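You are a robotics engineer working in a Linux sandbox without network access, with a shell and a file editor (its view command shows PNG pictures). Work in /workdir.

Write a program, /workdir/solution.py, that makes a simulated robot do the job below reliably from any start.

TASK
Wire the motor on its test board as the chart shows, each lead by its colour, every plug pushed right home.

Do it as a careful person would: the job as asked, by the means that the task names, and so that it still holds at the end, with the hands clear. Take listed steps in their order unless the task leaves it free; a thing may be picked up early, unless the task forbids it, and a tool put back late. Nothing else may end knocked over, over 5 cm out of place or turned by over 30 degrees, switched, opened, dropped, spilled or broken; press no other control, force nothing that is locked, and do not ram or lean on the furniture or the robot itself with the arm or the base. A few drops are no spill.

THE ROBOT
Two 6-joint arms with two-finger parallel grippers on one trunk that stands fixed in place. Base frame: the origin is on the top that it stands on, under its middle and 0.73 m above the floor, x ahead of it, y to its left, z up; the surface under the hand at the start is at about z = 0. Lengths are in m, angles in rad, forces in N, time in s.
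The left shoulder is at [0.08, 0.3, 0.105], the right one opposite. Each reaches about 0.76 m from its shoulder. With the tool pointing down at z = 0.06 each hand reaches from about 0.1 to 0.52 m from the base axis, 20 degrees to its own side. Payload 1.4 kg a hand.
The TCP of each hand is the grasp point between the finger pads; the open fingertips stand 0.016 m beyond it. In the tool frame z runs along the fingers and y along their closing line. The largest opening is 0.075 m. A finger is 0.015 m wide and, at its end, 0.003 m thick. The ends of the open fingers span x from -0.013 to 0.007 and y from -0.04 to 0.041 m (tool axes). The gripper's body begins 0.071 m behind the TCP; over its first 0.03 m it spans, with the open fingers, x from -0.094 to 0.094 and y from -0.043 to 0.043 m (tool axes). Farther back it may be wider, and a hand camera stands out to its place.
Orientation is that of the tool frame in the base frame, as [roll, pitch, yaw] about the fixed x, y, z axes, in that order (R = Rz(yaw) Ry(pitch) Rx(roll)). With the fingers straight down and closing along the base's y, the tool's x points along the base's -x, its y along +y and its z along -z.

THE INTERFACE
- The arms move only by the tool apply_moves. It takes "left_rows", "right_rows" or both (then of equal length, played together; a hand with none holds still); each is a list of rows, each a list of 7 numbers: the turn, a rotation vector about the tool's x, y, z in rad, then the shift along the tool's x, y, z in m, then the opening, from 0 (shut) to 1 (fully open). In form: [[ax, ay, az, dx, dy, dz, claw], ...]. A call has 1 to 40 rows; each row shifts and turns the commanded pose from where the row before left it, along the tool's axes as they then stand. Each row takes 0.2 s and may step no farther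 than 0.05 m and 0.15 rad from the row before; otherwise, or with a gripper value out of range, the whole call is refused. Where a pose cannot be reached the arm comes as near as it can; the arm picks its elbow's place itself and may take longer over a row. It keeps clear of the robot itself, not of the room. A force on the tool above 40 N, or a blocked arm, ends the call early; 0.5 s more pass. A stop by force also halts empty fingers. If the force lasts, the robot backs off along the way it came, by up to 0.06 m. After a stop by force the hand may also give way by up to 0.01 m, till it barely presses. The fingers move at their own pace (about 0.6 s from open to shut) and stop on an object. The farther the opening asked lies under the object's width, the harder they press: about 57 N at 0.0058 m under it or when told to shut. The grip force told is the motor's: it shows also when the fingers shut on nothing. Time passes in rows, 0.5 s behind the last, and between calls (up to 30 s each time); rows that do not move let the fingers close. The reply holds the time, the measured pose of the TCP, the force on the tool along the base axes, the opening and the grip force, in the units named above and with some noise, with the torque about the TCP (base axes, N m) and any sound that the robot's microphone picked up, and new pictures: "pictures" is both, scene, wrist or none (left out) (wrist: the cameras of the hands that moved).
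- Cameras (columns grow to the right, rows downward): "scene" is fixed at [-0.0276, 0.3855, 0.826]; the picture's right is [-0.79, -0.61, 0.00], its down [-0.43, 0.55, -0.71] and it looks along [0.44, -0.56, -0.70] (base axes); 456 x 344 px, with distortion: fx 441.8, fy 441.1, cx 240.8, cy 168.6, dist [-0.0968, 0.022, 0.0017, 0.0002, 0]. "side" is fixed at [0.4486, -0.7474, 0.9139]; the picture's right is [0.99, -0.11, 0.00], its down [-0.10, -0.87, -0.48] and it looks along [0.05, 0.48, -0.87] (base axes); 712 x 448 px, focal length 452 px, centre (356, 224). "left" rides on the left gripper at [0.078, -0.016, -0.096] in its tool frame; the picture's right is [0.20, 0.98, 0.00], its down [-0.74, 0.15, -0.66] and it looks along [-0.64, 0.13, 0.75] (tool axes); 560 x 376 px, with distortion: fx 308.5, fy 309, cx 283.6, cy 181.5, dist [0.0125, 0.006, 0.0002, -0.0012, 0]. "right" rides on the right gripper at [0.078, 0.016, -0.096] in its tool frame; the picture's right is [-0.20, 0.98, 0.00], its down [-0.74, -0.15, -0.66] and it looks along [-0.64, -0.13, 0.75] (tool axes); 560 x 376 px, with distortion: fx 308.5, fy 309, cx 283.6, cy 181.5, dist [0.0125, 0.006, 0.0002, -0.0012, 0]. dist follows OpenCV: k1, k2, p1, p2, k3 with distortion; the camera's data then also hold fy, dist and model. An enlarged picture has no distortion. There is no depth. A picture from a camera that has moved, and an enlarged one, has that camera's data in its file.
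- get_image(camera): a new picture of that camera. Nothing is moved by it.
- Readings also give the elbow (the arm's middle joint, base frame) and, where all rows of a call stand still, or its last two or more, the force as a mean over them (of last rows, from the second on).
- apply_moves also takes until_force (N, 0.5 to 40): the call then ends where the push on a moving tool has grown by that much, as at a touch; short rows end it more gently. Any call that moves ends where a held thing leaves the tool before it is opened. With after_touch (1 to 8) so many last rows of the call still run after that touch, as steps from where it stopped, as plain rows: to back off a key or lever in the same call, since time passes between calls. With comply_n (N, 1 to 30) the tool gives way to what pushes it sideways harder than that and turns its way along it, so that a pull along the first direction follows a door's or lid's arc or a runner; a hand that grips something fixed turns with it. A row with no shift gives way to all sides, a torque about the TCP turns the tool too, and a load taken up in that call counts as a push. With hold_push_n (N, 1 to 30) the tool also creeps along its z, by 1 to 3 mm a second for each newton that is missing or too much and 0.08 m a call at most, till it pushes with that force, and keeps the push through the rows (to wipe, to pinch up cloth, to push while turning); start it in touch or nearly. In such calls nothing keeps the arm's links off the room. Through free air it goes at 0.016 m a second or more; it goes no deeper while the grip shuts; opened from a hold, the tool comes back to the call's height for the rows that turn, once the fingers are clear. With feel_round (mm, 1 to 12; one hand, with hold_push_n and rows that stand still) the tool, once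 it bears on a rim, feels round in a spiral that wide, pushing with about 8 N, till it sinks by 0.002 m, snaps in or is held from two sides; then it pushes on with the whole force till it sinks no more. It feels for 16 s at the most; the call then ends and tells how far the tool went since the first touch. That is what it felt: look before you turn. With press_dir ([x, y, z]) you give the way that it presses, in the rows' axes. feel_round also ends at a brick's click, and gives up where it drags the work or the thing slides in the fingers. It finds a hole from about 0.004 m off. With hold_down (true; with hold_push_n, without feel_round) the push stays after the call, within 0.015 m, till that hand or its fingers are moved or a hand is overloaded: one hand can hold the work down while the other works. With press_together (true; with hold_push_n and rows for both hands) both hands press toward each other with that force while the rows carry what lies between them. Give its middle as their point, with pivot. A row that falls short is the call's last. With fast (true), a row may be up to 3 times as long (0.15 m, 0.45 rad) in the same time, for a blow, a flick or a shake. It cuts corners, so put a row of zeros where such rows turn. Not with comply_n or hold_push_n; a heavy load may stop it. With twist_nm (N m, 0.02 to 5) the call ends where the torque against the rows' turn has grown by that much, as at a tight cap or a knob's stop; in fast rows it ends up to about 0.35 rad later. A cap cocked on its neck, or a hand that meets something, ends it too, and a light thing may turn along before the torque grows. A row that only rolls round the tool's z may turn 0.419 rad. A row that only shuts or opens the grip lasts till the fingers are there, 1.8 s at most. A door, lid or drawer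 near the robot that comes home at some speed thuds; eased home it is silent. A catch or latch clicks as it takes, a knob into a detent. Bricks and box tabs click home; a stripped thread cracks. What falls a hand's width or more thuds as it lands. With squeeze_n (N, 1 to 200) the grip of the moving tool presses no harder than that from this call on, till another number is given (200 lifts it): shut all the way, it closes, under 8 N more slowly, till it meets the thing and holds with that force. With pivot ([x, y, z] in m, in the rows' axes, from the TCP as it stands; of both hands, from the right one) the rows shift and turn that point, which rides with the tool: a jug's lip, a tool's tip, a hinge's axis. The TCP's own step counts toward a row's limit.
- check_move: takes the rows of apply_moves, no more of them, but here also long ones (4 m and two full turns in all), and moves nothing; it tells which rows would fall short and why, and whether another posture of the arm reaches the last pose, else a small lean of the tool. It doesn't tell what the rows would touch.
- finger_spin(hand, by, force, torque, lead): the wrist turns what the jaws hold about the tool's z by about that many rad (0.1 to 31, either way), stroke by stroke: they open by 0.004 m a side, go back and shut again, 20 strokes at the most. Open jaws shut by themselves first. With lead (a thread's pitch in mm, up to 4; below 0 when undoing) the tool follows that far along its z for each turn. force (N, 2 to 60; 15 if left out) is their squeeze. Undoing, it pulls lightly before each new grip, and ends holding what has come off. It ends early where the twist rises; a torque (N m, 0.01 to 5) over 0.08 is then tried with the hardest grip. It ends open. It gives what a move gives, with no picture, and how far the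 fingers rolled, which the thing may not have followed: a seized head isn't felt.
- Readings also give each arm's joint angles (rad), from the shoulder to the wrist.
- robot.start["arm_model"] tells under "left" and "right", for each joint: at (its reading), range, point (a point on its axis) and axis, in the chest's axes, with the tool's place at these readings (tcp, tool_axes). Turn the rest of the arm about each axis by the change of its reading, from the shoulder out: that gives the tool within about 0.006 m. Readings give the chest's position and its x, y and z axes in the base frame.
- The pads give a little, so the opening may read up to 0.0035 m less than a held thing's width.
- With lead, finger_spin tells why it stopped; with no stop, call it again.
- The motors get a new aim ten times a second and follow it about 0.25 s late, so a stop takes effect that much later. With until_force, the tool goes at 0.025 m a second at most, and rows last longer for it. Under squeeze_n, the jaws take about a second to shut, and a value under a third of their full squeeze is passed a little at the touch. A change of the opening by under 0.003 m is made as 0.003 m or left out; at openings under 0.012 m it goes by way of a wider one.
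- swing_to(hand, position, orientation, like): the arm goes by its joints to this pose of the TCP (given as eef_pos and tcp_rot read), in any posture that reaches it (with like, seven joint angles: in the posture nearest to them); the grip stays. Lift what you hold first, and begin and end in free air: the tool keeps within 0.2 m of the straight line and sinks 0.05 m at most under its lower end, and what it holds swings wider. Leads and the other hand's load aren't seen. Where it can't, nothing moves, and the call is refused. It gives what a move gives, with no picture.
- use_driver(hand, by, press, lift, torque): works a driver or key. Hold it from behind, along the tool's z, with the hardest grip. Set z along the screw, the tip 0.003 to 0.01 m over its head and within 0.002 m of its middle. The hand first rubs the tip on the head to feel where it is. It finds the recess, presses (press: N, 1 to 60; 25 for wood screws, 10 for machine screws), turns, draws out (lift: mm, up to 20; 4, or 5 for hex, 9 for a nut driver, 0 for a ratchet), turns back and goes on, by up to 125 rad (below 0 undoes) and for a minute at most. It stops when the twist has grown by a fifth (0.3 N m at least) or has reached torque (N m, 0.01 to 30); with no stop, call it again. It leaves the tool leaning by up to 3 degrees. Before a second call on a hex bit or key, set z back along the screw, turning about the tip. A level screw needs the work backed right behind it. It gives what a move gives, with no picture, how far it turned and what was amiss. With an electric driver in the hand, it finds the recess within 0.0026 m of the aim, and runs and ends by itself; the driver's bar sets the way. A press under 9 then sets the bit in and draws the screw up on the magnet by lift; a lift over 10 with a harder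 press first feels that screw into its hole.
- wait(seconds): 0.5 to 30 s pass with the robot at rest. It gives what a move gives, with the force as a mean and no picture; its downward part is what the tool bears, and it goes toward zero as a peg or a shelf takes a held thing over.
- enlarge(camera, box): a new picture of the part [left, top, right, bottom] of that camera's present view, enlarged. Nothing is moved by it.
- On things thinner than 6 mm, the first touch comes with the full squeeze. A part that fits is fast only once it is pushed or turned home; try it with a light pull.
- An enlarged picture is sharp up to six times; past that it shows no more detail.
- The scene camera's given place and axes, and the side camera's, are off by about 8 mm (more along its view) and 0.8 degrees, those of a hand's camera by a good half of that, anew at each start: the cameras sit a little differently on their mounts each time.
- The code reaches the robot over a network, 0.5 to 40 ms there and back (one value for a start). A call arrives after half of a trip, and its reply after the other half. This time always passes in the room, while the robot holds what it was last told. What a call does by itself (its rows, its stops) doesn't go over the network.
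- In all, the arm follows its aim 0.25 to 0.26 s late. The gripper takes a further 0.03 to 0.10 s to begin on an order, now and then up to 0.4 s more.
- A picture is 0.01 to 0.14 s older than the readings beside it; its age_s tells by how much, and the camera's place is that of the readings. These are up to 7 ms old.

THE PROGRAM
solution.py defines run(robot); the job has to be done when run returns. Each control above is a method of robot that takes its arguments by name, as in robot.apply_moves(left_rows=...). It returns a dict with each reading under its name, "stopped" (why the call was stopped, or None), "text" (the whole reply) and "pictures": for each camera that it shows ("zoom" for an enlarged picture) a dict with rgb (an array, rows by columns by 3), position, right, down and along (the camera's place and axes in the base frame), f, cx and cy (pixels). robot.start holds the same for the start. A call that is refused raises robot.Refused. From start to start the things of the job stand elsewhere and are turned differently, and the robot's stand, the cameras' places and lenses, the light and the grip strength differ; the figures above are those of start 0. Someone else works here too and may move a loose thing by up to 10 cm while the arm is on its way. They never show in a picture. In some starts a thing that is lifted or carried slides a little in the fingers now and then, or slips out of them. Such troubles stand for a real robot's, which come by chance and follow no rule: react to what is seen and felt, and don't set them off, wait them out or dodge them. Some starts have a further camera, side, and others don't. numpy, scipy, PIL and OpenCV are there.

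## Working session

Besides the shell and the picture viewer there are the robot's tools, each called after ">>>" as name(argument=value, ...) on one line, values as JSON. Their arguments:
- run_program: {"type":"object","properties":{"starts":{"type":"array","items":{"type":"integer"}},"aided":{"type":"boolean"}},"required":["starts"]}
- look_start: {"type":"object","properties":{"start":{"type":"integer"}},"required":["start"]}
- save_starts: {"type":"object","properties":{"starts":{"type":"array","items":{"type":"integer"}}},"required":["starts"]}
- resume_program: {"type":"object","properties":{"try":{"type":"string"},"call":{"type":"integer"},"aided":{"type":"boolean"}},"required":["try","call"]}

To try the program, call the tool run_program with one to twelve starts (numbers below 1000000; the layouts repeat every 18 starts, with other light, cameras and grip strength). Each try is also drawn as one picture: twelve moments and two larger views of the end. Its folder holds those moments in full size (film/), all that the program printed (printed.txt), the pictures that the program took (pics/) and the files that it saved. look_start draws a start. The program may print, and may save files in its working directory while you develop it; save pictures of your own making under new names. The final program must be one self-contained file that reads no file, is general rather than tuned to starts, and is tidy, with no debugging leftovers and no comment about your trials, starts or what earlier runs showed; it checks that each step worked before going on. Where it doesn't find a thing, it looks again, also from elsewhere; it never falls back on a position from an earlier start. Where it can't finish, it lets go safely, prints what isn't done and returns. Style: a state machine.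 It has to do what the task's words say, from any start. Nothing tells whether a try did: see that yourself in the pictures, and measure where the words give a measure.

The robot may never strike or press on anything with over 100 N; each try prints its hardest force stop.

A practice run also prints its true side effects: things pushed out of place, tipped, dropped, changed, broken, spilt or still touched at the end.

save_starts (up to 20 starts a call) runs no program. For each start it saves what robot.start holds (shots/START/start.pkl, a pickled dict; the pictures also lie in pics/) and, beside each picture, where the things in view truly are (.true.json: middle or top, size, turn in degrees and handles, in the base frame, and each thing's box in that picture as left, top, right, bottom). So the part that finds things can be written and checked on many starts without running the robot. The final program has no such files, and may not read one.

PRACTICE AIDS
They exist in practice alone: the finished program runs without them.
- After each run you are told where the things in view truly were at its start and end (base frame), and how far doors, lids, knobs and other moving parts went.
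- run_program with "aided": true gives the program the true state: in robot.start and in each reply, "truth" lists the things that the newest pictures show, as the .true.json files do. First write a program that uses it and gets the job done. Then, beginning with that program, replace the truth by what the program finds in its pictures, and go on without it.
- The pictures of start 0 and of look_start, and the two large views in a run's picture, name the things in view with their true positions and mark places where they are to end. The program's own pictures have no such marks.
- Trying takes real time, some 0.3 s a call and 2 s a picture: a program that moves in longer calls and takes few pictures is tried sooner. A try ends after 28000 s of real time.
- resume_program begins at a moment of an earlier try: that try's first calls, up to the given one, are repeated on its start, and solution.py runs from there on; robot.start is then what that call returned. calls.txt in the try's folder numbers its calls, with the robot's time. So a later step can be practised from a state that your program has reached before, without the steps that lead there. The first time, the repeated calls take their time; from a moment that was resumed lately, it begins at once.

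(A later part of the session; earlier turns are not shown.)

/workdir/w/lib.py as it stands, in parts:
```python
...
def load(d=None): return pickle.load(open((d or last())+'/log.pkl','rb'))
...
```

```bash
cd /workdir; python3 - <<'E'
import json,glob
for s in range(18):
    T={}
    for f in glob.glob(f'shots/{s}/pics/*.true.json'):
        for t in json.load(open(f))['things']:
            T.setdefault(t['name'],set()).add(tuple(round(x,2) for x in t['centre'][:2]))
    print(s,' '.join(f"{k.split()[0][:5]}{sorted(v)}".replace(' ','') for k,v in T.items() if 'plug' in k or 'board' in k))
    if s==0:print(list(T))
E
```

```text
0 brown[(0.6,-0.26),(0.62,-0.23)] blue[(0.36,-0.45),(0.37,-0.42)] green[(0.66,-0.12),(0.69,-0.1)] red[(0.53,-0.3),(0.56,-0.27)] white[(0.48,-0.35),(0.51,-0.33)] motor[(0.35,-0.16)]
['brown lead', 'brown plug', 'blue lead', 'blue plug', 'green lead', 'green plug', 'red lead', 'red plug', 'white lead', 'white plug', 'motor test board']
1 brown[(0.4,-0.15),(0.43,-0.15)] blue[(0.11,-0.13),(0.14,-0.12)] green[(0.47,-0.12),(0.5,-0.12)] red[(0.32,-0.07),(0.35,-0.07)] white[(0.2,-0.09),(0.23,-0.08)] motor[(0.28,0.17)]
2 brown[(0.41,-0.18),(0.42,-0.18)] blue[(0.14,-0.13),(0.18,-0.14)] green[(0.48,-0.12),(0.52,-0.12)] red[(0.37,-0.09),(0.41,-0.08)] white[(0.28,-0.07),(0.31,-0.06)]
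3 brown[(0.58,-0.25),(0.6,-0.22)] blue[(0.39,-0.44),(0.42,-0.42)] green[(0.62,-0.19),(0.65,-0.17)] red[(0.53,-0.29),(0.55,-0.27)] white[(0.5,-0.36),(0.53,-0.34)] motor[(0.35,-0.16)]
4 brown[(0.37,-0.19),(0.43,-0.17)] blue[(0.13,-0.1),(0.15,-0.09)] green[(0.46,-0.1),(0.5,-0.1)] red[(0.35,-0.1),(0.39,-0.1)] white[(0.24,-0.07),(0.26,-0.08)]
5 brown[(0.57,-0.23),(0.59,-0.2)] blue[(0.4,-0.37),(0.43,-0.35)] green[(0.61,-0.18),(0.64,-0.15)] red[(0.53,-0.29),(0.56,-0.26)] white[(0.48,-0.34),(0.5,-0.31)] motor[(0.34,-0.14)]
6 brown[(0.39,-0.48),(0.42,-0.48)] blue[(0.14,-0.41)] green[(0.54,-0.39),(0.57,-0.4)] red[(0.4,-0.41),(0.43,-0.4)] white[(0.23,-0.45),(0.27,-0.44)]
7 brown[(0.58,-0.24),(0.61,-0.22)] blue[(0.37,-0.45),(0.4,-0.44)] green[(0.67,-0.21),(0.7,-0.18)] red[(0.54,-0.3),(0.57,-0.28)] white[(0.45,-0.38),(0.47,-0.35)]
8 brown[(0.44,-0.19),(0.47,-0.19)] blue[(0.21,-0.12),(0.24,-0.11)] green[(0.55,-0.2),(0.57,-0.21)] red[(0.37,-0.15),(0.41,-0.15)] white[(0.3,-0.17),(0.34,-0.17)] motor[(0.3,0.12)]
9 brown[(0.41,-0.09),(0.45,-0.1)] blue[(0.22,-0.11),(0.25,-0.13)] green[(0.52,-0.16),(0.56,-0.17)] red[(0.38,-0.19),(0.41,-0.19)] white[(0.3,-0.16),(0.32,-0.16)] motor[(0.33,0.13)]
10 brown[(0.39,-0.17),(0.43,-0.16)] blue[(0.12,-0.06),(0.16,-0.06)] green[(0.49,-0.16),(0.53,-0.16)] red[(0.31,-0.11),(0.35,-0.11)] white[(0.22,-0.09),(0.26,-0.1)] motor[(0.27,0.17)]
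11 brown[(0.39,-0.16),(0.42,-0.16)] blue[(0.21,-0.05),(0.25,-0.04)] green[(0.51,-0.1),(0.54,-0.08)] red[(0.38,-0.05),(0.41,-0.07)] white[(0.26,-0.17),(0.29,-0.16)]
12 brown[(0.36,-0.09),(0.39,-0.1)] blue[(0.19,-0.17),(0.22,-0.14)] green[(0.59,-0.17),(0.62,-0.19)] red[(0.36,-0.2),(0.41,-0.18)] white[(0.28,-0.17),(0.31,-0.18)] motor[(0.34,0.12)]
13 brown[(0.4,-0.15),(0.43,-0.16)] blue[(0.13,-0.1),(0.17,-0.09)] green[(0.49,-0.16),(0.52,-0.15)] red[(0.34,-0.08),(0.38,-0.08)] white[(0.23,-0.1),(0.26,-0.1)] motor[(0.29,0.14)]
14 brown[(0.4,-0.09),(0.44,-0.08)] blue[(0.19,-0.07),(0.22,-0.05)] green[(0.51,-0.1),(0.54,-0.11)] red[(0.33,-0.17),(0.35,-0.17)] white[(0.24,-0.17),(0.28,-0.17)]
15 brown[(0.44,-0.2),(0.49,-0.2)] blue[(0.22,-0.19),(0.25,-0.2)] green[(0.59,-0.17),(0.62,-0.15)] red[(0.4,-0.12),(0.42,-0.09)] white[(0.28,-0.11),(0.31,-0.11)] motor[(0.3,0.12)]
16 brown[(0.47,-0.17),(0.48,-0.18)] blue[(0.17,-0.11),(0.2,-0.12)] green[(0.56,-0.19),(0.59,-0.2)] red[(0.4,-0.21),(0.42,-0.22)] white[(0.26,-0.15),(0.29,-0.13)] motor[(0.3,0.12)]
17 brown[(0.4,-0.13),(0.43,-0.14)] blue[(0.13,-0.06),(0.16,-0.06)] green[(0.47,-0.11),(0.51,-0.12)] red[(0.37,-0.07),(0.41,-0.06)] white[(0.22,-0.08),(0.26,-0.09)]
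```

```bash
cd /workdir; python3 - <<'E'
import pickle,numpy as np
for s in range(18):
    d=pickle.load(open(f'shots/{s}/start.pkl','rb'))
    print(s,{k:np.round(v['position'],2).tolist() for k,v in d['pictures'].items() if k in('scene','side')})
E
```

```text
0 {'scene': [-0.03, 0.39, 0.83], 'side': [0.45, -0.75, 0.91]}
1 {'scene': [0.47, 0.01, 1.01], 'side': [-0.19, -0.42, 0.8]}
2 {'scene': [0.25, 0.09, 1.03], 'side': [0.07, 0.82, 0.42]}
3 {'scene': [0.54, -0.11, 1.08], 'side': [-0.42, 0.0, 0.67]}
4 {'scene': [-0.24, -0.46, 0.72], 'side': [0.43, 0.51, 0.84]}
5 {'scene': [0.05, 0.04, 1.03], 'side': [-0.56, -0.09, 0.34]}
6 {'scene': [-0.07, 0.42, 0.84], 'side': [0.01, -0.12, 1.09]}
7 {'scene': [-0.04, -0.1, 1.05], 'side': [0.27, -0.9, 0.82]}
8 {'scene': [-0.05, -0.01, 0.99], 'side': [0.48, 0.51, 0.86]}
9 {'scene': [0.1, 0.07, 1.01], 'side': [0.16, 0.79, 0.44]}
10 {'scene': [-0.05, 0.0, 1.0], 'side': [0.43, 0.51, 0.86]}
11 {'scene': [-0.08, -0.01, 0.63], 'side': [0.2, 0.8, 0.6]}
12 {'scene': [0.0, 0.13, 1.0], 'side': [0.4, 0.61, 0.82]}
13 {'scene': [-0.1, -0.03, 1.0], 'side': [0.39, 0.63, 0.78]}
14 {'scene': [-0.08, -0.0, 0.63], 'side': [-0.09, 0.51, 0.79]}
15 {'scene': [-0.08, -0.01, 0.62], 'side': [0.1, -0.03, 1.06]}
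16 {'scene': [0.05, 0.13, 1.02], 'side': [0.35, 0.89, 1.02]}
17 {'scene': [-0.1, -0.01, 0.61], 'side': [0.5, 0.55, 0.75]}
```

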